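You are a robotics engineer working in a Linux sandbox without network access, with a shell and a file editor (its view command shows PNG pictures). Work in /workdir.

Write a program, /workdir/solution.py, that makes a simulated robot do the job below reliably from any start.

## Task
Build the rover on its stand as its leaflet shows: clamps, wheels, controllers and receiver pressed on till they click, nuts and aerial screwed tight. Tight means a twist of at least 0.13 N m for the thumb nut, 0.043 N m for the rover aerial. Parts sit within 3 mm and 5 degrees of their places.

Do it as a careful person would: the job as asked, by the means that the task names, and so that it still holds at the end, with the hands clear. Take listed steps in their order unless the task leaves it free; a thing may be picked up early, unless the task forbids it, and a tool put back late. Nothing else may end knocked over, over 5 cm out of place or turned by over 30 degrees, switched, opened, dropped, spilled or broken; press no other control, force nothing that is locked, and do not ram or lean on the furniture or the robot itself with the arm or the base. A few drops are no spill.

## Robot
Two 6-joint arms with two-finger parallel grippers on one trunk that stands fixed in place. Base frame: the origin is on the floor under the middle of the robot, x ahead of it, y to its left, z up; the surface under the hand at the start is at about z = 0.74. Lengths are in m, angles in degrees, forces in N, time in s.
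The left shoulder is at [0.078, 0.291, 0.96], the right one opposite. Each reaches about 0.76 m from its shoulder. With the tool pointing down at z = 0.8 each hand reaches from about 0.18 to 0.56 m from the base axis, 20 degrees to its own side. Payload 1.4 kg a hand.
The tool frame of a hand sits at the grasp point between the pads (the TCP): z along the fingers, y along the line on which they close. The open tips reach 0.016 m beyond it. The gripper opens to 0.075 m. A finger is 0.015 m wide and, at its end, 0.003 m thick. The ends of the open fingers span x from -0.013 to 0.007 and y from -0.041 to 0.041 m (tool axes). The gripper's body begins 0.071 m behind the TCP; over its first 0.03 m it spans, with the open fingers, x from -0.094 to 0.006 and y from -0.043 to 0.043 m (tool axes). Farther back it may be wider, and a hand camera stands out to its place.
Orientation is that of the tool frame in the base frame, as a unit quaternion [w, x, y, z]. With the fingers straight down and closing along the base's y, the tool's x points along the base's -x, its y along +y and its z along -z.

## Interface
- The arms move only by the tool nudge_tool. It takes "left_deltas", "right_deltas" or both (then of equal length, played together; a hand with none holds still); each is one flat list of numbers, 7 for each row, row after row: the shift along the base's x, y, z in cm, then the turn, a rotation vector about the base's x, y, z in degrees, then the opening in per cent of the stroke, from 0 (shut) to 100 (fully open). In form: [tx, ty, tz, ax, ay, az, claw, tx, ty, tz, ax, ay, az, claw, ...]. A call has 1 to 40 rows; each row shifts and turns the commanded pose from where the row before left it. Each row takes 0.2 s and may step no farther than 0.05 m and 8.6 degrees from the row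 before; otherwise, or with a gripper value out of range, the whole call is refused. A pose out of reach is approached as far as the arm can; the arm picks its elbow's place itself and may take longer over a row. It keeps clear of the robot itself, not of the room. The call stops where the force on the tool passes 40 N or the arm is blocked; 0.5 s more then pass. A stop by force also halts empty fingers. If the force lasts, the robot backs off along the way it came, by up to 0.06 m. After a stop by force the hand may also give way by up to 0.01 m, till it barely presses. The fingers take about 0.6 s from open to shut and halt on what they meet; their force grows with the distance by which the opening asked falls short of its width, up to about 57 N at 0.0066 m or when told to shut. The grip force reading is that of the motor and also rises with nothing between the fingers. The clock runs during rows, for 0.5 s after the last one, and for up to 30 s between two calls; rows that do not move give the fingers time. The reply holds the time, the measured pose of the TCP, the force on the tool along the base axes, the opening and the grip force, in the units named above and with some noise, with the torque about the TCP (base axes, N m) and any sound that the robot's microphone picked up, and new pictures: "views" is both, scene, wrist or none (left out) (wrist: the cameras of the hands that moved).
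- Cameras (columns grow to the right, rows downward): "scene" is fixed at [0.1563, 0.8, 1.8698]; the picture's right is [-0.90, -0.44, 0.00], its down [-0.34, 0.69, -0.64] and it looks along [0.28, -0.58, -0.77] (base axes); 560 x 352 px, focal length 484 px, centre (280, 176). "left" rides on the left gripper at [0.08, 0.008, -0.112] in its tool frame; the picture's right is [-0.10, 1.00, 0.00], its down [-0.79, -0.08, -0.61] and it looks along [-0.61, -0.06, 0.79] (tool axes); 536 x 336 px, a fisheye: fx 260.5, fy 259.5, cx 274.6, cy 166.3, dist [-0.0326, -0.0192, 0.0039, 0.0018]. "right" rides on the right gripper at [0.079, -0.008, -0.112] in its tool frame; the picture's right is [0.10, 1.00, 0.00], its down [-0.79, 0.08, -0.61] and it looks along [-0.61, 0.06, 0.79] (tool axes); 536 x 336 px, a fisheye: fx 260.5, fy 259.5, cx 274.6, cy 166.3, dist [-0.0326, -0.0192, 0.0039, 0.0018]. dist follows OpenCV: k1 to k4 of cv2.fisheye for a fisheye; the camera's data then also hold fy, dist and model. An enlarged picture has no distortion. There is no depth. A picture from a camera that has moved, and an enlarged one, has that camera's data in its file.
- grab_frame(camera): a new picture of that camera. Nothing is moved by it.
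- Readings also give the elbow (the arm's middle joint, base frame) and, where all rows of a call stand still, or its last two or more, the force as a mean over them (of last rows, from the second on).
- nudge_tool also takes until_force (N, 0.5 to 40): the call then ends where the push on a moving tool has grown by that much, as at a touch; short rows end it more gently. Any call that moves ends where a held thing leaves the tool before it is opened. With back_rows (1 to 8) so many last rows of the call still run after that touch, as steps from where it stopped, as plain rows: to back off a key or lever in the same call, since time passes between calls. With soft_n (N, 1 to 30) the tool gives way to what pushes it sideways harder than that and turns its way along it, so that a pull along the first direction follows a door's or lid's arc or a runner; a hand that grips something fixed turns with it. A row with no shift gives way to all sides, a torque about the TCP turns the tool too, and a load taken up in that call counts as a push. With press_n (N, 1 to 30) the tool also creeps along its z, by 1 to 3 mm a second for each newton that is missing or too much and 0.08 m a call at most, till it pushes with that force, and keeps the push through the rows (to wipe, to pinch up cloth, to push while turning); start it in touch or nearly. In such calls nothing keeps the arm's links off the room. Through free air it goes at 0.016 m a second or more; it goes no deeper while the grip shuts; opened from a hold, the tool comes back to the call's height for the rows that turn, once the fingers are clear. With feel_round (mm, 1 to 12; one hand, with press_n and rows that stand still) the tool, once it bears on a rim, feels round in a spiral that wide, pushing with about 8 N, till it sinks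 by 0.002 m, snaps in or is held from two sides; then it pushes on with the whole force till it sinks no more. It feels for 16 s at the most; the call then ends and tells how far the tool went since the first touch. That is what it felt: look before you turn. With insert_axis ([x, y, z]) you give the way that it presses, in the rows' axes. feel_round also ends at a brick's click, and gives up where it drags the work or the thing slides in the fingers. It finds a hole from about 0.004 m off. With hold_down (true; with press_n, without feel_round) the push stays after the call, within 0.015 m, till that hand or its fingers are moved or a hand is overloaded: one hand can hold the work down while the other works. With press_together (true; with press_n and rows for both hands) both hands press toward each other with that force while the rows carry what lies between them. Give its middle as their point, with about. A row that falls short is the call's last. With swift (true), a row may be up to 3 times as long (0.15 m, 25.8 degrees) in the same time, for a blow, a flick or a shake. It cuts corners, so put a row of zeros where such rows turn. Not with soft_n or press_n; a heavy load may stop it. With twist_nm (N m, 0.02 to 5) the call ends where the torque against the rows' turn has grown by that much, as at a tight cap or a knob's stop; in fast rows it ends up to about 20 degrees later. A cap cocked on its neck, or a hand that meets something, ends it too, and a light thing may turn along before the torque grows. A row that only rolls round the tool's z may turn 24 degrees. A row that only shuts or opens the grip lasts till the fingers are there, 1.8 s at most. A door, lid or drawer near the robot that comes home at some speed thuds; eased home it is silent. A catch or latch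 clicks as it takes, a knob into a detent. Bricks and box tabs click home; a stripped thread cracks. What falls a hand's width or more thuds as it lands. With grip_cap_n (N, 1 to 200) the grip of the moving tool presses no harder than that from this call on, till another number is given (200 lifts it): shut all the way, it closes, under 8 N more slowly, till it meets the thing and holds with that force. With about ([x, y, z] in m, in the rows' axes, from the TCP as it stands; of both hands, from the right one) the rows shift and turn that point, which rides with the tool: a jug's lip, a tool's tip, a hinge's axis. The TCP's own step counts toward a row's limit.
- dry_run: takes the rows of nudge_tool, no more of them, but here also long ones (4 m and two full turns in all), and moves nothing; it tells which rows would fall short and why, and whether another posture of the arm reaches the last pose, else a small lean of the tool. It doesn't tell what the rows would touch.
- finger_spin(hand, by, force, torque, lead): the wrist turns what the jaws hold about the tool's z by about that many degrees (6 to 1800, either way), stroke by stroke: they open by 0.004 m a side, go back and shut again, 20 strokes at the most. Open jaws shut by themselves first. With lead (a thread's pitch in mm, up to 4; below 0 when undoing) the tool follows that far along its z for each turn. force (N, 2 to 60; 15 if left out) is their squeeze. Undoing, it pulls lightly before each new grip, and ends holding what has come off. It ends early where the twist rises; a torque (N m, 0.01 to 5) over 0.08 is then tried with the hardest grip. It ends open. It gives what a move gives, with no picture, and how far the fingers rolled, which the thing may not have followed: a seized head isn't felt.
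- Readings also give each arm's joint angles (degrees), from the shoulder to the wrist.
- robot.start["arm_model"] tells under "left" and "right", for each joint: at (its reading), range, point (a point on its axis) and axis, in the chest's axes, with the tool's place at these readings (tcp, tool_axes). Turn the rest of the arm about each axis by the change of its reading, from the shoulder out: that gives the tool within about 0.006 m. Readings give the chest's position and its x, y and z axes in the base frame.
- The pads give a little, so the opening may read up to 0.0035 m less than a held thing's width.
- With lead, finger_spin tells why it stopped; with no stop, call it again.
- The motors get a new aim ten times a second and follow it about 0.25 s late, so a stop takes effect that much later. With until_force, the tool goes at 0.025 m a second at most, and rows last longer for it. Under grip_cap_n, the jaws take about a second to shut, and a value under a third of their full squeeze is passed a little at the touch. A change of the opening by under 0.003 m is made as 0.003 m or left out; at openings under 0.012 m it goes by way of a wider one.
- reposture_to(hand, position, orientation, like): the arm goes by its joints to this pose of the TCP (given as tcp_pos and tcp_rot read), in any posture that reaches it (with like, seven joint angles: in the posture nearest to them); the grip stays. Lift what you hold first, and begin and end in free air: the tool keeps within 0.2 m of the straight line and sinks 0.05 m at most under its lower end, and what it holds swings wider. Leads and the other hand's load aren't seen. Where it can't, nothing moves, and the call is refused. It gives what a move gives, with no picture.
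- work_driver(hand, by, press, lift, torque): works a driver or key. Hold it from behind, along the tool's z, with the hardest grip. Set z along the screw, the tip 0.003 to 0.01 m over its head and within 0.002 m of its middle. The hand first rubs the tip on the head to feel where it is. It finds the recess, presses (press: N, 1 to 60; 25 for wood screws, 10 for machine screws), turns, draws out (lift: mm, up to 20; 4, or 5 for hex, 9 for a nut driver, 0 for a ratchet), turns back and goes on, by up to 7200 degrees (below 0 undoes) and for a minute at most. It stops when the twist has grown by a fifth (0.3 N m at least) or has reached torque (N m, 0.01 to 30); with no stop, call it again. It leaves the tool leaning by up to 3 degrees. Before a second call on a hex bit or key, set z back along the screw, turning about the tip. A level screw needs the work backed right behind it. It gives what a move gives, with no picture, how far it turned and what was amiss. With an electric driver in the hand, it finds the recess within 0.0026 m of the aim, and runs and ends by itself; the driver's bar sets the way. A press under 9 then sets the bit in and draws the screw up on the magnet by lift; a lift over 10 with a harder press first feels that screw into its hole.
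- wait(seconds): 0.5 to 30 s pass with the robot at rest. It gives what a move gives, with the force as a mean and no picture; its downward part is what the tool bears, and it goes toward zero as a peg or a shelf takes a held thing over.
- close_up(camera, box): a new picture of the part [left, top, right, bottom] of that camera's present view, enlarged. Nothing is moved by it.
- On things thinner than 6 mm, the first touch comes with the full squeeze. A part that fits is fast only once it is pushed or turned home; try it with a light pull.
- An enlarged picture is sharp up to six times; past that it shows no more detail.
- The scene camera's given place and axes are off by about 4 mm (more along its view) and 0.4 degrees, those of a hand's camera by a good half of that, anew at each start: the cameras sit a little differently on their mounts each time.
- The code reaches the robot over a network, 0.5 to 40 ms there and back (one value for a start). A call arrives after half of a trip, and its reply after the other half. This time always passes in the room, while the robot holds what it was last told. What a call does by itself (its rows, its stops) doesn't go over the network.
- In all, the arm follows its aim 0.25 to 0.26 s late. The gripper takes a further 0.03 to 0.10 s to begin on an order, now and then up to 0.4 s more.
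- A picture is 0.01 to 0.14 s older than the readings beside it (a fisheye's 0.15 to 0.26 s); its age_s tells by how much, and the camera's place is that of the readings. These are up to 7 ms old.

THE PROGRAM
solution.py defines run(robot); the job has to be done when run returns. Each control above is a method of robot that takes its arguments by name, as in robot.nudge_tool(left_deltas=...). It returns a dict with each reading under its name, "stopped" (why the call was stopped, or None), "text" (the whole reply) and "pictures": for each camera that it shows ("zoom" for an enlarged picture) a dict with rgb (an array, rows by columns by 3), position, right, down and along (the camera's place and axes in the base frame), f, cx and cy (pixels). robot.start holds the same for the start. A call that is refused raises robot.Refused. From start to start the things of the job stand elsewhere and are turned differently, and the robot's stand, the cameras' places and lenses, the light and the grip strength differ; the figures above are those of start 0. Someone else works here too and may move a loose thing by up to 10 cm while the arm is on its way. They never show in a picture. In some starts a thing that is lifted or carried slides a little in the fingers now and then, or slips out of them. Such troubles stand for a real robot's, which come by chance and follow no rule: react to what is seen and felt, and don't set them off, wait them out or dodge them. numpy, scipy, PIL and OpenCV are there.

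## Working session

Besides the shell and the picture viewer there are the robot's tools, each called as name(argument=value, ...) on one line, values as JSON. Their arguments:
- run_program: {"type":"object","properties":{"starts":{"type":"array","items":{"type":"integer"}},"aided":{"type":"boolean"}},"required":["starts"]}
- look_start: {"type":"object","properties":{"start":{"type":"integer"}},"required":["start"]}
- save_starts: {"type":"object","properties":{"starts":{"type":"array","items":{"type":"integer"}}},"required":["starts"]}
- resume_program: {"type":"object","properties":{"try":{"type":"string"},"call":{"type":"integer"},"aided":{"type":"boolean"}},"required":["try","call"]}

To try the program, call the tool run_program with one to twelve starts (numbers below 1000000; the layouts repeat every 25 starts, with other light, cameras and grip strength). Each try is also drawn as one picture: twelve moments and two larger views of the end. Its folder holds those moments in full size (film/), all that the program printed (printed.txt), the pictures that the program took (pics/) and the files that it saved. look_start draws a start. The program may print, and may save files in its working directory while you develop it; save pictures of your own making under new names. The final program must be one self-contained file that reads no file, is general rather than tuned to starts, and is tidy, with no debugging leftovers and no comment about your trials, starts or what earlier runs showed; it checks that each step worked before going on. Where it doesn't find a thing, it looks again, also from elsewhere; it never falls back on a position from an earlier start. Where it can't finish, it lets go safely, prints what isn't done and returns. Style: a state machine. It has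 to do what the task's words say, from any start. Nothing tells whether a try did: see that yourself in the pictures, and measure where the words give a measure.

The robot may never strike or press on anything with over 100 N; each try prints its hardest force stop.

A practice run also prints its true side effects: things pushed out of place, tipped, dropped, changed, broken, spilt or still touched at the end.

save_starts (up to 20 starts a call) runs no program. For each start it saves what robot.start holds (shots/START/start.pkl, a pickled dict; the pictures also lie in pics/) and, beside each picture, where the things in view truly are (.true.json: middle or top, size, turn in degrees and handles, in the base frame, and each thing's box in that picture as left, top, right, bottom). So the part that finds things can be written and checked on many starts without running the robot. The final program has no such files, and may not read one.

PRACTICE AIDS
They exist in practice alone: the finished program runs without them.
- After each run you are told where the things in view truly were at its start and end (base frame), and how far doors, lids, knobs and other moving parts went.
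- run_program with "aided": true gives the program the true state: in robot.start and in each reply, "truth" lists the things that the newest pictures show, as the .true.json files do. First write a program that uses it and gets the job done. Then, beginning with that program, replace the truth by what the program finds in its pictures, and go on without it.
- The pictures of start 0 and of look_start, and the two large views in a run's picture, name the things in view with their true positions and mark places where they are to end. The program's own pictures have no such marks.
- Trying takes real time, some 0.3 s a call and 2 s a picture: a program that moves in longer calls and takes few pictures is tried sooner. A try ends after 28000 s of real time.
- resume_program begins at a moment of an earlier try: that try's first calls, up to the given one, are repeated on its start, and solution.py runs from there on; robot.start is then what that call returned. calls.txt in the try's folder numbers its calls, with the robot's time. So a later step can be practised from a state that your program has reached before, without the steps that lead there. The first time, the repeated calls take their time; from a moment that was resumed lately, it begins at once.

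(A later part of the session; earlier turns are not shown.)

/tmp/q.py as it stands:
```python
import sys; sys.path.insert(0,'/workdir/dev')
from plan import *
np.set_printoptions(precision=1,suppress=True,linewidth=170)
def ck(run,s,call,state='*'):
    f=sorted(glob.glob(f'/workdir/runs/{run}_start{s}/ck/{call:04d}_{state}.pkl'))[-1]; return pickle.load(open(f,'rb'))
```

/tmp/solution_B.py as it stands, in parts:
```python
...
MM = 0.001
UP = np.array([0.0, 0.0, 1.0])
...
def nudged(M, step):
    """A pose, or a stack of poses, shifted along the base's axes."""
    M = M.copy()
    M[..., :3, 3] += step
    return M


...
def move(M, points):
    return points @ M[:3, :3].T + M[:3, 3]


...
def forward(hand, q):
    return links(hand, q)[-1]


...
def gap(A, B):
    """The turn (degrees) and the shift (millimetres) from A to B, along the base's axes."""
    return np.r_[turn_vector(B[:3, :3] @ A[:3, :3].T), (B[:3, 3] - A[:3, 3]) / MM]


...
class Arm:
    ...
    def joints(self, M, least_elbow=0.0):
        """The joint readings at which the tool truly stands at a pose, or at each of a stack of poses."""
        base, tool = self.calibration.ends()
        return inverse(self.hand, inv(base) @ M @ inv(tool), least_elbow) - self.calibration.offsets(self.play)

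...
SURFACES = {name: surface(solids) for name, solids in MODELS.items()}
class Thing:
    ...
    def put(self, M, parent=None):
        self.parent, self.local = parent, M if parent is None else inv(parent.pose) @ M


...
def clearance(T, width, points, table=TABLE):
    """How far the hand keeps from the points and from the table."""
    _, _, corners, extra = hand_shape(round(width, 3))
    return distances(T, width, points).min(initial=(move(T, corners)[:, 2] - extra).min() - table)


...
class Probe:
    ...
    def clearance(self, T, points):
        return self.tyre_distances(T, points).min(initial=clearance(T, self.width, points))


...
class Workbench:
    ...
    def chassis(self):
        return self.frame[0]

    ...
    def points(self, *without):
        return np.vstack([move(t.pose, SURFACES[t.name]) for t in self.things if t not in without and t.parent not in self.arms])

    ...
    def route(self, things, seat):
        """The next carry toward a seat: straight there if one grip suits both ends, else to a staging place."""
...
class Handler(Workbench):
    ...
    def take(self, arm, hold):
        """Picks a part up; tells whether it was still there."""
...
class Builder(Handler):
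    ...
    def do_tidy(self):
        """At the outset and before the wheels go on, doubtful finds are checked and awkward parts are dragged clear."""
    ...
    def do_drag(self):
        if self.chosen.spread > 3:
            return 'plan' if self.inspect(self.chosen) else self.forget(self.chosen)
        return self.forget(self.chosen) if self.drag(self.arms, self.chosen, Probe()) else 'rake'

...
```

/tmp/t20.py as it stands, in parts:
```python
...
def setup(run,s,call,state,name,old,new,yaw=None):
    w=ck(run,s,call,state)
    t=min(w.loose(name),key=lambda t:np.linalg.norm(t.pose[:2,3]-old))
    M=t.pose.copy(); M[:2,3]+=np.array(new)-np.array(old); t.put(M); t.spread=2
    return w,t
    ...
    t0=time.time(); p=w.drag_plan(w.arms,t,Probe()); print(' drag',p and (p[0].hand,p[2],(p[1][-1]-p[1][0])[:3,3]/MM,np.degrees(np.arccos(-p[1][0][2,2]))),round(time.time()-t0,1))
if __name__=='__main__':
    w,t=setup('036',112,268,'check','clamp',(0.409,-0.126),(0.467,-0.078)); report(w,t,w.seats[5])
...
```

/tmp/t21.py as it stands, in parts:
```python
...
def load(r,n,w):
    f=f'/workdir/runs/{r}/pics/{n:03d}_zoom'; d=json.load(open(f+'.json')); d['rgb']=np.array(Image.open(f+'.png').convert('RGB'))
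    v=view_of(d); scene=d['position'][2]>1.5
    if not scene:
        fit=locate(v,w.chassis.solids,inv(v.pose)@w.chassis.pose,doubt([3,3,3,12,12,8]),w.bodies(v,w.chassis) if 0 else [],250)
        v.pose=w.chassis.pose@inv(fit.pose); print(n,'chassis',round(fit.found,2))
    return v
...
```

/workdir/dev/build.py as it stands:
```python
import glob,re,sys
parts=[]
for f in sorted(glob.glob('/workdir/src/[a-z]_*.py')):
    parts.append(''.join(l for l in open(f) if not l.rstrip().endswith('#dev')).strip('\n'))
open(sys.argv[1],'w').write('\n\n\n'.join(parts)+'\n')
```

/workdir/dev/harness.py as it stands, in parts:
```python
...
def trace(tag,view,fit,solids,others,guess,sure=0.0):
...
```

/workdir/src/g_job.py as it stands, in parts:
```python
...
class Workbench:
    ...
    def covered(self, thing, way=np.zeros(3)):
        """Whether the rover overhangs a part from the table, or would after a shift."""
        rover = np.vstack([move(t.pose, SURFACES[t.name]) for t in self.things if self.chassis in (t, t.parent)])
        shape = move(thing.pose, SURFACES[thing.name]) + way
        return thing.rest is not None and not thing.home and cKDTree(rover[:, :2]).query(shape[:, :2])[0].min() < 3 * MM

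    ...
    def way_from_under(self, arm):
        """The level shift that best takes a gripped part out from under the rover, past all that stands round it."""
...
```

```bash
cd /workdir; grep -n "STATE\|UNDER\|  found\|ROUTE\|TROUBLE\|grip \|drag" runs/040_start312/log.txt | sed -n '/4 clamp/,$p' | head -50; grep -n "UNDER" runs/040_start312/log.txt; sed -n 255,292p runs/040_start312/log.txt; ls -la --time-style=full-iso runs/040_start312 | head
```

```text
229:[234 376s] STATE plan 4 clamp
230:[234 376s]    ROUTE right 8.8 staged 1.16 [ 395.1  -115.65  747.84]
231:[234 376s] STATE inspect 4 clamp
236:[236 389s] STATE plan 4 clamp
237:[236 389s]    ROUTE right 8.8 staged 1.17 [ 393.46 -117.34  746.09]
238:[236 389s] STATE take 4 clamp
241:[242 404s]    grip 8.0 for 8.8 [-0.03  0.16 -0.29  0.63 -0.12  0.74]
244:[245 407s] STATE stage 4 clamp
247:[253 418s] STATE plan 4 clamp
248:[253 418s]    ROUTE left 8.8  1.11 [399.23  82.05 747.41]
249:[253 418s] STATE inspect 4 clamp
252:[256 435s] STATE plan 4 clamp
253:[256 435s]    ROUTE left 8.8  1.12 [398.04  81.91 748.37]
254:[256 435s] STATE take 4 clamp
257:[262 447s]    grip 8.0 for 8.8 [-0.26 -0.26 -0.04  1.45 -0.43 -0.53]
260:[265 450s] STATE fit 4 clamp
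288:[300 493s] STATE check 4 clamp
297:[306 507s] STATE fasten 4 clamp
303:[319 528s] STATE check 4 clamp
307:[321 529s] STATE accept 4 clamp
308:[321 529s] STATE choose 4 clamp
309:[321 529s] STATE plan 5 clamp
310:[321 529s]    ROUTE left 8.8 staged 1.22 [640.97 248.56 747.12]
311:[321 529s] STATE inspect 5 clamp
314:[324 542s] STATE plan 5 clamp
315:[324 542s]    ROUTE left 8.8 staged 1.19 [637.83 249.89 747.36]
316:[324 542s] STATE take 5 clamp
319:[331 552s]    grip 8.1 for 8.8 [-0.29  0.19  0.11  0.81 -0.42  0.23]
322:[335 555s] STATE stage 5 clamp
325:[342 569s] STATE plan 5 clamp
326:[342 569s]    ROUTE right 8.8  0.61 [ 400.42 -159.94  749.09]
327:[342 569s] STATE inspect 5 clamp
333:[345 578s] STATE plan 5 clamp
334:[345 578s]    ROUTE right 8.8  0.61 [ 399.94 -159.77  748.57]
335:[345 578s] STATE take 5 clamp
339:[351 587s]    grip 8.0 for 8.8 [-0.09 -0.17 -0.08  0.39 -0.37  0.08]
342:[354 590s] STATE fit 5 clamp
358:[371 618s] STATE check 5 clamp
362:[372 618s] STATE fasten 5 clamp
368:[383 640s] STATE check 5 clamp
372:[384 640s] STATE accept 5 clamp
373:[384 640s] STATE choose 5 clamp
374:[384 640s] STATE finish None None
[259 442s]   see clamp found 0.99 sure 0.74 surprise 8.2 moved [ 0.67  0.91  0.2  -0.   -1.15  0.74]
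[259 442s]    evidence clamp 2.2 0.5
[262 447s]    grip 8.0 for 8.8 [-0.26 -0.26 -0.04  1.45 -0.43 -0.53]
[265 450s]   see clamp found 0.94 sure 0.67 surprise 3.2 moved [ 0.34  1.2   0.58 -0.19  0.02 -0.11]
[265 450s]   see clamp found 0.93 sure 0.66 surprise 1.5 moved [ 0.03  1.75  0.62 -0.28 -0.09  0.22]
[265 450s] STATE fit 4 clamp
[268 460s]   see clamp found 0.94 sure 0.79 surprise 7.9 moved [-0.59 -1.39  0.13  1.78 -0.7  -0.19]
[268 460s]   see clamp found 0.94 sure 0.8 surprise 1.4 moved [-0.28 -0.41 -1.19  2.25 -1.01 -0.42]
[268 460s]   see chassis found 0.85 sure 0.0 surprise 4.9 moved [-0.01 -0.1  -0.34 -0.58  0.59 -0.4 ]
[268 460s]    aim 32.78 [ 0.14 -2.71  0.  ] room 24.79 6.37
[270 463s]   see clamp found 0.9 sure 0.77 surprise 3.7 moved [-0.33 -1.19  1.24  0.38 -0.11  0.47]
[270 463s]   see clamp found 0.9 sure 0.78 surprise 1.1 moved [ 0.24  0.06  1.24 -1.52  0.59  0.69]
[270 463s]   see chassis found 0.73 sure 0.0 surprise 1.7 moved [ 0.08 -0.06 -0.09  0.21  0.66 -0.4 ]
[270 463s]    aim 9.33 [-1.75  0.41  0.  ] room 25.01 5.42
[274 467s]      advance 3.19 [ 0.34 -0.47  0.  ]
[275 468s]      advance 3.04 [ 0.2 -0.8  0. ]
[276 469s]      pushed  (3,) 2.21 [-0.19 -0.32  0.  ]
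[278 472s]      advance 3.2 [-0.1  -1.26  0.  ]
[279 472s]      pushed  (3,) 2.26 [-0.18 -0.83  0.  ]
[282 475s]      advance 3.65 [ 0.26 -1.18  0.  ]
[283 476s]      pushed  (3,) 1.33 [-0.69 -0.19  0.  ]
[284 478s]      advance 3.74 [ 0.68 -0.36  0.  ]
[285 478s]      pushed  (3,) 0.82 [-1.36 -0.95  0.  ]
[288 480s]   see clamp found 0.95 sure 0.81 surprise 3.7 moved [-0.62 -1.14  0.87  0.44 -0.29  0.33]
[288 480s]   see clamp found 0.95 sure 0.81 surprise 0.1 moved [-0.2  -0.12 -0.23 -0.04 -0.14 -0.13]
[288 480s]   see chassis found 0.67 sure 0.0 surprise 5.4 moved [ 0.06 -0.05 -0.25 -0.64 -0.91 -1.  ]
[288 480s]    aim 2.61 [-0.38  0.46  0.  ] room 25.13 5.75
[293 485s]      advance 2.48 [-1.59 -1.52  0.  ]
[294 486s]      pushed  (3,) -3.16 [-2.97 -0.52  0.  ]
[297 488s]   see clamp found 0.91 sure 0.77 surprise 4.4 moved [-0.67 -1.2   0.89  0.31 -0.55  0.38]
[297 488s]   see clamp found 0.91 sure 0.78 surprise 0.3 moved [ 0.09 -0.31  1.14 -0.86 -0.08  0.19]
[297 488s]   see chassis found 0.66 sure 0.0 surprise 6.6 moved [ 0.04 -0.06 -0.32 -0.87 -1.72 -0.59]
[297 488s]    aim -2.04 [-2.22  0.46  0.  ] room 25.2 5.82
[300 493s] STATE check 4 clamp
[301 493s]   see chassis found 0.72 sure 0.0 surprise 6.4 moved [ 0.01 -0.17 -0.09  0.67  0.5   1.08]
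[301 493s]   see clamp found 0.7 sure 0.57 surprise 0.9 moved [-0.1  -2.34 -0.7  -0.25  0.13 -1.58]
[301 493s]   see clamp found 0.71 sure 0.64 surprise 12.7 moved [-4.73  1.39 -2.86 -0.03  1.18 -6.6 ]
[301 493s]   see clamp found 0.81 sure 0.77 surprise 19.4 moved [ -3.27  23.86  -2.69  11.04  -0.08 -11.28]
total 13448
drwxr-xr-x   6 agent agent    4096 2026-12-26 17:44:25.419769802 +0000 .
drwxr-xr-x 176 agent agent    4096 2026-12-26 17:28:32.115812613 +0000 ..
-rw-r--r--   1 agent agent    8497 1970-01-01 00:00:00.000000000 +0000 calls.txt
drwxr-xr-x   2 agent agent    4096 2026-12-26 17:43:47.847145362 +0000 ck
drwxr-xr-x   2 agent agent    4096 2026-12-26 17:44:25.359769804 +0000 film
-rw-r--r--   1 agent agent 1631641 1970-01-01 00:00:00.000000000 +0000 film.png
-rw-r--r--   1 agent agent   26376 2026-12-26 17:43:47.847145362 +0000 log.txt
-rw-r--r--   1 agent agent 6018921 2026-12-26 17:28:44.639812051 +0000 overview.pkl
-rw-r--r--   1 agent agent 6018921 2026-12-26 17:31:51.115803677 +0000 overview21.pkl
```

View /workdir/runs/040_start312/film.png

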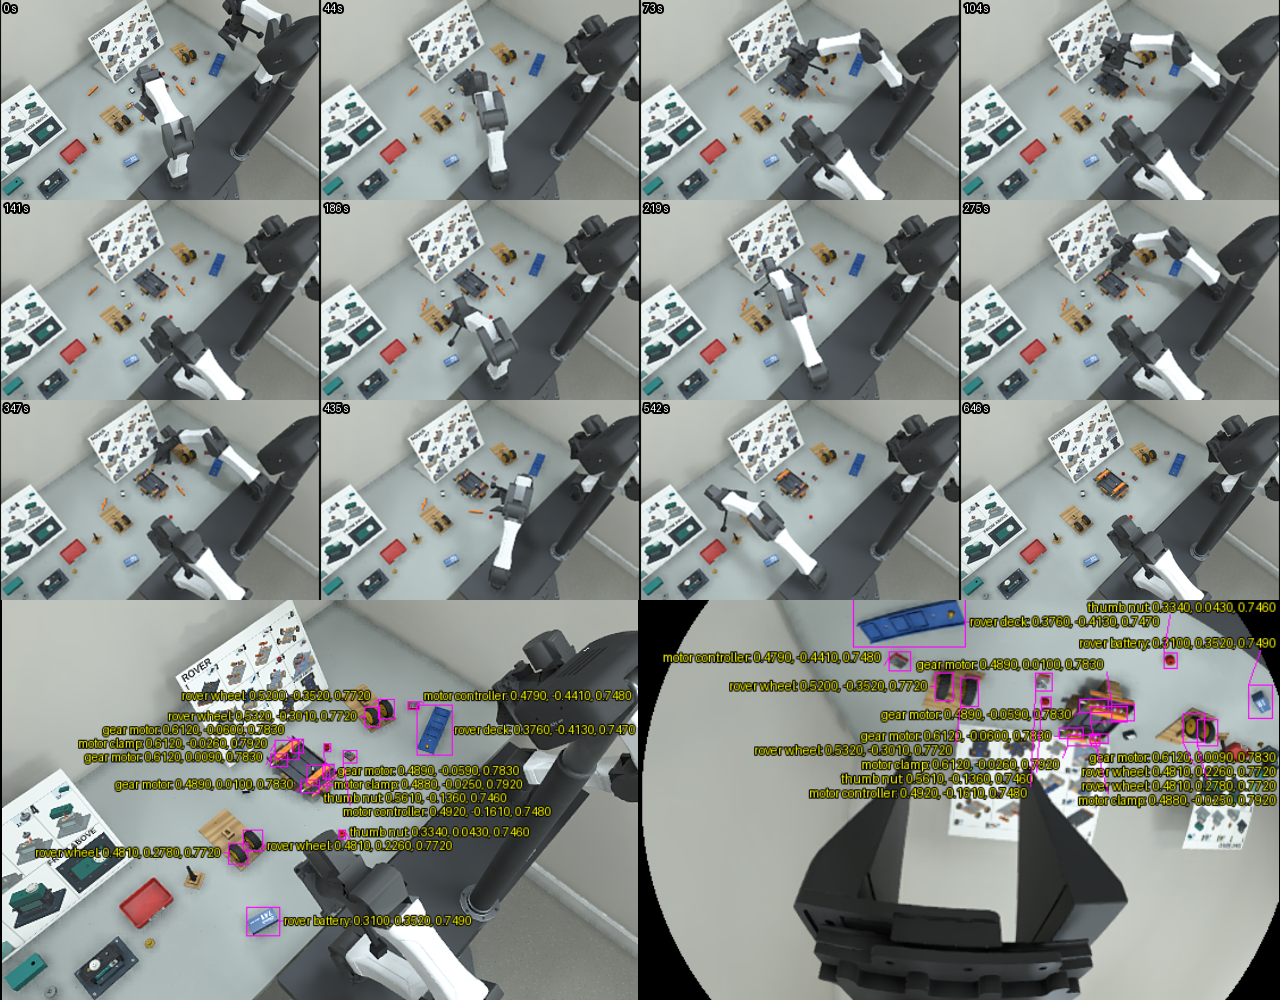

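```bash
cd /workdir; cat dev/harness.py; sed -n 325,345p runs/039_start312/calls.txt | cut -c1-120; cat runs/039_start312/printed.txt; ls runs | grep -v "^0[0-3][0-9]_start[0-9]*$" | tail; ls runs/040_start312/ck | sed -n '/03[0-9][0-9]/p'; grep -n "def take_in\|def note\|def __init__\|def read" src/*arm*.py
```

```text
"""Development only: traces, checkpoints."""
import re,sys,os,pickle,time,builtins,json
sys.path.insert(0,'/workdir/src'); sys.path.insert(0,'/workdir/dev')
from dv import *
class Link:
    def __init__(s,robot,calls=0): s.robot=robot; s.calls=calls; s.start=robot.start; s.Refused=robot.Refused; s.t=robot.start['t']; s.log=[]
    def __getattr__(s,name):
        if name.startswith('__'): raise AttributeError(name)
        def call(**k):
            r=getattr(s.robot,name)(**k); s.calls+=1; s.t=r.get('t',s.t)
            if r.get('stopped'): say('   !',name,'stopped:',r.get('stopped'))
            for line in str(r.get('text','')).split('\n'):
                bare=re.sub(r'[-\d.]+','#',line)[:200]
                if not re.match('t:|left|right|chest|truth|stopped|stops so|# times',bare): say('   TEXT',line[:300])
            if r.get('truth'): H.truth=r['truth']
            return r
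        return call
    def __reduce__(s): return (int,(s.calls,))
H=SimpleNamespace(truth=[],lines=set(),link=None,n=0,pictures=True)
def say(*a):
    with open('log.txt','a') as f: print(f'[{H.link.calls} {H.link.t:.0f}s]' if H.link else '',*[np.round(x,2) if isinstance(x,(float,np.ndarray,np.floating)) else x for x in a],file=f)
def trace(tag,view,fit,solids,others,guess,sure=0.0):
    H.n+=1; name=f'{H.link.calls:04d}_{tag}' if H.link else f'x{H.n}_{tag}'
    while os.path.exists(f'tr/{name}.jpg'): name=name[:4]+'x'+name[4:]
    d=gap_(view.pose@guess,view.pose@fit.pose)
    say('  see',tag,'found',fit.found,'sure',sure,'surprise',round(fit.surprise,1),'moved',d)
    if H.pictures:
        os.makedirs('tr',exist_ok=True)
        Image.fromarray(draw(view,[(solids,fit.pose)],others,scale=1,text=f'{name} {fit.found:.2f}')).save(f'tr/{name}.jpg',quality=88)
        pickle.dump(dict(rgb=view.rgb,f=view.f,centre=view.centre,pose=view.pose,fit=fit.pose,guess=guess,tool=getattr(view,'tool',None),width=getattr(view,'width',None)),open(f'tr/{name}.pkl','wb'))
def gap_(A,B): return np.r_[turn_vector(B[:3,:3]@A[:3,:3].T),(B[:3,3]-A[:3,3])/MM]
def keep(name,x): pickle.dump(x,open(name+'.pkl','wb'))
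def checkpoint(job,label):
    os.makedirs('ck',exist_ok=True); pickle.dump(job,open(f'ck/{H.link.calls:04d}_{label}.pkl','wb'))
builtins.say,builtins.trace,builtins.keep,builtins.checkpoint=say,trace,keep,checkpoint
def start_no(): return int(os.getcwd().split('_start')[1].split('_')[0].split('/')[0])
def truth(*names):
    for t in H.truth:
        if any(n in str(t.get('name')) for n in names): say('   TRUTH',{k:v for k,v in t.items() if k not in('size','box','handles','boxes')})
def begin(robot,cls):
    """A fresh job, or the one saved at the moment that this run resumes from."""
    if robot.start['t']>0:
        best=None
        for f in sorted(glob.glob('/workdir/runs/*/ck/*.pkl'),key=os.path.getmtime):
            if f.split('/')[3].split('_start')[1].split('_')[0]==os.getcwd().split('_start')[1].split('_')[0] and f.split('/')[3][:3]+'/'+f.split('/')[-1][:4] in open('/workdir/dev/resume.txt').read().split(): best=f
        job=pickle.load(open(best,'rb')); H.link=Link(robot,job.robot); job.robot=H.link
        for a in job.arms: a.robot=H.link
        say('resumed',best)
        return job
    H.link=Link(robot); return cls(H.link)
325 471.0 s nudge_tool
326 476.0 s nudge_tool
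327 476.7 s nudge_tool
328 476.7 s close_up
329 478.9 s nudge_tool
330 478.9 s close_up
331 482.3 s nudge_tool
332 482.3 s close_up
333 484.9 s nudge_tool
334 484.9 s close_up
335 488.3 s nudge_tool
336 488.3 s close_up
337 490.9 s nudge_tool
338 491.6 s nudge_tool
339 491.6 s close_up
340 492.4 s reposture_to
341 494.9 s nudge_tool
342 495.6 s nudge_tool
343 496.4 s nudge_tool
344 496.4 s close_up
345 499.0 s nudge_tool
The motor is in its place.
The motor is in its place.
The motor is in its place.
The motor is in its place.
The clamp is in its place.
Not done: clamp, wheel, wheel, wheel, wheel, battery, deck, nut, nut, controller, controller, receiver, aerial
040_start312
0300_check.pkl
0306_fasten.pkl
0319_check.pkl
0321_accept.pkl
0321_choose.pkl
0321_inspect.pkl
0321_plan.pkl
0324_plan.pkl
0324_take.pkl
0335_stage.pkl
0342_inspect.pkl
0342_plan.pkl
0345_plan.pkl
0345_take.pkl
0354_fit.pkl
0371_check.pkl
0372_fasten.pkl
0383_check.pkl
0384_accept.pkl
0384_choose.pkl
0384_finish.pkl
44:    def __init__(self, hand, robot):
240:    def __init__(self, hand):
```

```bash
cd /workdir; f=$(grep -l "^class Arm" src/*.py); echo $f; sed -n '/^class Arm/,$p' $f | head -130; sed -n 305,326p runs/039_start312/calls.txt; ls -d runs/*312*; ls runs/039_start312 runs/039_start312/* | head -30
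```

```text
src/d_arms.py
class Arm:
    """One arm. 'read' and 'aim' are poses as the robot counts them; all others are true poses."""

    def __init__(self, hand, robot):
        self.hand, self.robot = hand, robot
        self.calibration, self.play, self.yaw = Calibration(hand), 0.0, None
        self.claw, self.load, self.sag, self.clicked, self.popped = 100.0, None, np.zeros(3), False, False
        self.lens = {k: robot.start['pictures'][hand][k] for k in ('f', 'cx', 'cy')}
        self.update(robot.start)
        self.aim, self.adrift, self.rows = self.read, False, 0
        self.other, self.tried, self.wall = None, [], -0.56
        self.mount = inv(self.read) @ camera_pose(robot.start['pictures'][hand])

    def update(self, reply):
        w, x, y, z = reply[self.hand + '_tcp_rot']
        self.read = pose(Rotation.from_quat([x, y, z, w]).as_matrix(), reply[self.hand + '_tcp_pos'])
        self.q = np.delete(np.array(reply[self.hand + '_joint angles'], float), 2)
        self.width = reply[self.hand + '_grip_width']
        self.force = np.array(reply.get(self.hand + '_mean force', reply[self.hand + '_wrist_force']), float)
        self.torque = np.array(reply[self.hand + '_torque'], float)
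        yaw = inverse(self.hand, self.read)[0]
        self.play = float(np.clip(self.play - (yaw - (self.yaw or yaw)), -PLAY, PLAY))
        self.yaw = yaw

    @property
    def pose(self):
        return self.calibration.tool(self)

    def joints(self, M, least_elbow=0.0):
        """The joint readings at which the tool truly stands at a pose, or at each of a stack of poses."""
        base, tool = self.calibration.ends()
        return inverse(self.hand, inv(base) @ M @ inv(tool), least_elbow) - self.calibration.offsets(self.play)

    def at(self, q):
        base, tool = self.calibration.ends()
        return base @ forward(self.hand, q + self.calibration.offsets(self.play)) @ tool

    def wall_gap(self, M):
        """How far hand and wrist keep from the wall on the robot's right, at a pose or at a stack of poses."""
        wrist = -M[..., 1, :3] @ (CRANK, 0, HAND) - WRIST_RADIUS
        return M[..., 1, 3] + np.minimum((M[..., 1, :3] @ PALM_CORNERS.T).min(-1), wrist) - self.wall

    def clutter_gap(self, M):
        """How far the hand's body keeps from the things that stand on the robot's left, beyond the work area."""
        corners = M[..., :3, :3] @ PALM_CORNERS.T + M[..., :3, 3:]
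        return np.maximum(self.wall + BENCH_WIDTH - corners[..., 1, :], corners[..., 2, :] - TABLE - CLUTTER_HEIGHT).min(-1)

    def room(self, M, elbow=ELBOW_ROOM):
        """How many degrees the joints keep from their ends at a pose, or at a stack of poses; below 0 is out of reach.
        Every three millimetres that the arm keeps from the robot's body and from the room count as a degree."""
        q = self.joints(M)
        yaw, pitch = np.radians(-SIDE[self.hand] * q[..., 0]), np.radians(q[..., 1:4].sum(-1))
        x, y, z = np.moveaxis(M[..., :3, 3] - M[..., :3, :3] @ (CRANK, 0, HAND), -1, 0)
        back = WRIST * np.sin(pitch).clip(0)
        x, y, z = x - back * np.cos(yaw), y - back * np.sin(yaw), z - WRIST * np.cos(pitch)
        gaps = [np.hypot(x, y) - TRUNK_RADIUS, self.wall_gap(M), self.clutter_gap(M),
                np.hypot(np.maximum(x - PEDESTAL_FRONT, 0), np.maximum(z - PEDESTAL_TOP, 0)) - FOREARM_RADIUS]
        return np.min([np.minimum(q - LOW, HIGH - q).min(-1), q[..., 2] + min(self.calibration.x[2], 0) - elbow,
                       np.min(gaps, axis=0) / (3 * MM)], axis=0)

    def strain(self, T, room):
        """The cost of tool poses: it grows near the ends of the arm's reach, and near poses that this step has tried."""
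        apart = [((T - M)[..., :3, :] / (0.3, 0.3, 0.3, 0.015)) ** 2 for M in self.tried]
        return 1.5 * np.exp(-np.abs(room) / 8) + sum(2 * np.exp(-d.sum((-1, -2))) for d in apart)

    def restate_aim(self):
        """Gives the robot the aim outright: its own creeps away over many rows, and jumps when a call ends early."""
        x, y, z, w = Rotation.from_matrix(self.aim[:3, :3]).as_quat().tolist()
        self.adrift, self.rows = False, 0
        with contextlib.suppress(self.robot.Refused):
            self.update(self.robot.reposture_to(hand=self.hand, position=self.aim[:3, 3].tolist(), orientation=[w, x, y, z],
                                                like=np.insert(inverse(self.hand, self.aim), 2, 0).tolist()))

    def send(self, aims, still=0, **options):
        """Plays aims as rows, then stands still; returns why the call ended early, if it did."""
        if self.adrift:
            self.restate_aim()
        rows = []
        for M in aims:
            for way in steps_between(self.aim, M, 0.048, 8.4):
                for step in steps_between(self.aim, reachable(self.hand, way), 0.049, 8.5):
                    x = gap(self.aim, step)
                    rows.append([*(x[3:] / 10), *x[:3], self.claw])
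                    self.aim = step
        rows += [[0, 0, 0, 0, 0, 0, self.claw]] * still
        self.rows += len(rows)
        for i in range(0, len(rows), 40):
            deltas = {self.hand + '_deltas': [float(v) for row in rows[i:i + 40] for v in row]}
            reply = self.robot.nudge_tool(**deltas, **options)
            self.update(reply)
            self.clicked |= any(word in str(reply.get('heard')) for word in ('snap', 'click'))
            self.popped |= 'pop' in str(reply.get('heard'))
            stopped = reply['stopped'] or ('out of reach' in reply['text'] or self.q[2] < 12) and 'fell short'
            if stopped:
                self.aim, self.adrift, self.other.adrift = reachable(self.hand, self.read), True, True
                return stopped
        return None

    def led(self, poses):
        """Aims for a way through poses, with each joint led by as much as its friction holds it back."""
        q = self.joints(np.array([self.pose, *poses]), ELBOW_ROOM - 3)
        ways = np.diff(q, axis=0)
        return [nudged(forward(self.hand, a), self.sag) for a in q[1:] + LAG * np.tanh(ways * len(ways) / 0.08)]

    def follow(self, poses, still=1):
        stopped = self.send(self.led(poses), still)
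        if stopped and 'left the tool' in stopped and not self.load:
            stopped = self.send(self.led(poses[np.argmin([np.abs(gap(self.pose, M)).sum() for M in poses]):]), still)
        if stopped:
            self.tried.append(poses[-1])
            raise Trouble(f'the {self.hand} arm {stopped}')

    def line(self, M, step=0.012, still=1):
        self.follow(steps_between(self.pose, M, step, 400 * step), still)

    def come_to_rest(self):
        """Stretched far out, an arm goes on moving after its call has ended; this waits until it stands."""
        for _ in range(4 if self.q[2] < ELBOW_STEADY else 0):
            before = self.read
            self.send([], 1)
            if np.abs(gap(before, self.read)[3:]).max() < 1:
                break

    def allow_for(self, miss):
        self.sag = np.clip(self.sag + 0.4 * miss, -2.5 * MM, 2.5 * MM)

    def settle(self, M, slack, point=np.eye(4), tries=3):
        """Goes to M anew until a frame on the tool rests within slack (millimetres along the base's axes) of its place."""
        for _ in range(tries):
            self.come_to_rest()
305 440.6 s nudge_tool
306 440.6 s close_up
307 444.1 s nudge_tool
308 444.1 s close_up
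309 447.2 s nudge_tool
310 448.0 s nudge_tool
311 448.0 s close_up
312 450.2 s nudge_tool
313 450.2 s close_up
314 452.8 s nudge_tool
315 452.8 s close_up
316 456.5 s nudge_tool
317 456.5 s close_up
318 459.1 s nudge_tool
319 459.1 s close_up
320 462.6 s nudge_tool
321 462.6 s close_up
322 465.4 s nudge_tool
323 466.1 s nudge_tool
324 466.2 s close_up
325 471.0 s nudge_tool
326 476.0 s nudge_tool
runs/039_start312
runs/040_start312
runs/039_start312/calls.txt
runs/039_start312/film.png
runs/039_start312/printed.txt
runs/039_start312/solution.py

runs/039_start312:
calls.txt
film
film.png
pics
printed.txt
solution.py

runs/039_start312/film:
00_0s.png
01_43s.png
02_76s.png
03_105s.png
04_135s.png
05_179s.png
06_236s.png
07_293s.png
08_363s.png
09_450s.png
10_590s.png
11_699s.png

runs/039_start312/pics:
000_left.json
000_left.png
```

```bash
cd /workdir; cat > /tmp/t24.py <<'EOF'
exec(open('/tmp/t20.py').read().split("if __name__")[0])
import builtins; builtins.say=lambda *a:None
w,t=setup('036',112,268,'check','clamp',(0.409,-0.126),(0.467,-0.078)); w.stranded=[]
r=w.route([t],w.seats[5]); a=r.arm
a.q=a.joints(r.take.tool); a.read=forward(a.hand,a.q); a.width=r.take.width
print('pose gap',gap(a.pose,r.take.tool))
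t.put(t.pose,a); a.load=t
t0=time.time(); way=w.way_from_under(a); print('covered',w.covered(t),'way',way/MM,'after',w.covered(t,way),round(time.time()-t0,2),'s')
around=w.points(); shape=move(t.pose,SURFACES['clamp'])
print('gaps along the slide',[round(cKDTree(around).query(shape+k*(way+UP*4*MM))[0].min()/MM,1) for k in np.linspace(0,1,6)],
      'on the lift',[round(cKDTree(around).query(shape+way+UP*h*MM)[0].min()/MM,1) for h in (10,20,30,40,50)],
      'hand',[round(clearance(nudged(a.pose,k*way),a.width,around)/MM,1) for k in np.linspace(0,1,6)])
w,t=setup('036',118,58,'tidy','controller',(0.474,0.015),(0.499,-0.036)); w.stranded=[]; w.chosen=t
print('318:',w.covered(t),w.do_drag(),[s.name for s in w.stranded],w.do_tidy(),w.chosen and w.chosen.name)
n=hit=0
for f in sorted(glob.glob('/workdir/runs/036_start*/ck/*_take.pkl')):
    w=pickle.load(open(f,'rb')); th=w.carry.take.thing; n+=1
    if w.covered(th): hit+=1; print(' covered at take:',f.split('runs/')[1],th.name,(th.pose-w.chassis.pose)[:3,3]/MM)
print(hit,'of',n,'ordinary pick-ups count as covered')
EOF
time python /tmp/t24.py; python dev/build.py /tmp/solution_C.py; python -c "import ast;ast.parse(open('/tmp/solution_C.py').read())"; grep -c "#dev\|say(\|trace(\|checkpoint\|open(" /tmp/solution_C.py; diff /tmp/solution_B.py /tmp/solution_C.py
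```

```text
pose gap [-0.  0. -0. -0.  0. -0.]
covered True way [-15. -26.   0.] after False 0.64 s
gaps along the slide [np.float64(16.2), np.float64(15.4), np.float64(14.7), np.float64(15.2), np.float64(17.7), np.float64(21.5)] on the lift [np.float64(18.8), np.float64(14.8), np.float64(12.3), np.float64(12.4), np.float64(13.0)] hand [np.float64(0.3), np.float64(0.3), np.float64(0.3), np.float64(0.3), np.float64(0.3), np.float64(0.3)]
The controller lies under the rover, where no finger gets to it.
318: True tidy ['controller'] drag motor
0 of 264 ordinary pick-ups count as covered
0
1032c1032,1035
<     """Whether two things would stand in each other. A part that is plainly seen may lie partly under the chassis."""
---
>     """Whether two things would stand in each other.
> 
>     A part that is plainly seen may lie under the chassis; a dark one only in part, since shadows look like it.
>     """
1038c1041,1044
<     return share > (0.6 if large.name == 'chassis' and small.merit > 0.5 else 0.12)
---
>     if large.name != 'chassis' or small.merit <= 0.5:
>         return share > 0.12
>     inside = np.any([(points @ s.normals.T < s.offsets).all(1) for s in large.solids], axis=0)
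>     return share > 0.6 and (small.name in ('aerial', 'receiver') or inside.mean() > 0.3)
1542a1549,1554
>     def covered(self, thing, way=np.zeros(3)):
>         """Whether the rover overhangs a part from the table, or would after a shift."""
>         rover = np.vstack([move(t.pose, SURFACES[t.name]) for t in self.things if self.chassis in (t, t.parent)])
>         shape = move(thing.pose, SURFACES[thing.name]) + way
>         return thing.rest is not None and not thing.home and cKDTree(rover[:, :2]).query(shape[:, :2])[0].min() < 3 * MM
> 
1750a1763,1774
>     def way_from_under(self, arm):
>         """The level shift that best takes a gripped part out from under the rover, past all that stands round it."""
>         around, shape = self.points(), move(arm.load.pose, SURFACES[arm.load.name])[::3]
>         near, ways = cKDTree(around), [d * rz(a)[:, 0] for d in (0.015, 0.03, 0.05, 0.08) for a in range(0, 360, 15)]
> 
>         def ease(way):
>             rooms = [min(near.query(shape + k * way)[0].min(), clearance(nudged(arm.pose, k * way), arm.width, around), 4 * MM)
>                      for k in (0.2, 0.4, 0.6, 0.8, 1)]
>             return min(rooms) + np.mean(rooms) - 0.02 * np.linalg.norm(way) + MM * min(arm.room(nudged(arm.pose, way)), 0)
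> 
>         return max((way for way in ways if not self.covered(arm.load, 0.8 * way)), key=ease, default=np.zeros(3))
> 
2025a2050,2051
>         if self.covered(thing):
>             arm.line(nudged(arm.pose, self.way_from_under(arm) + UP * 4 * MM), 0.005, 0)
2330c2356
<         self.state, self.ready, self.visits, self.tidied = 'survey', False, 0, []
---
>         self.state, self.ready, self.visits, self.tidied, self.stranded = 'survey', False, 0, [], []
2381c2407
<         parts = [t for name in GRIPS for t in self.loose(name) if t.rest is not None and not t.home]
---
>         parts = [t for name in GRIPS for t in self.loose(name) if t.rest is not None and not t.home and t not in self.stranded]
2438c2464,2470
<         return self.forget(self.chosen) if self.drag(self.arms, self.chosen, Probe()) else 'rake'
---
>         if self.drag(self.arms, self.chosen, Probe()):
>             return self.forget(self.chosen)
>         if not self.covered(self.chosen):
>             return 'rake'
>         print(f'The {self.chosen.name} lies under the rover, where no finger gets to it.')
>         self.stranded.append(self.chosen)
>         return 'tidy' if not self.seat else self.forget(self.chosen) if self.searches < 2 else 'finish'
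real	1m37.339s
user	3m6.708s
sys	0m0.340s
```

```bash
cd /workdir; cp /tmp/solution_C.py solution.py; cp -r src /tmp/src_C; wc -l solution.py
```

```text
2592 solution.py
```

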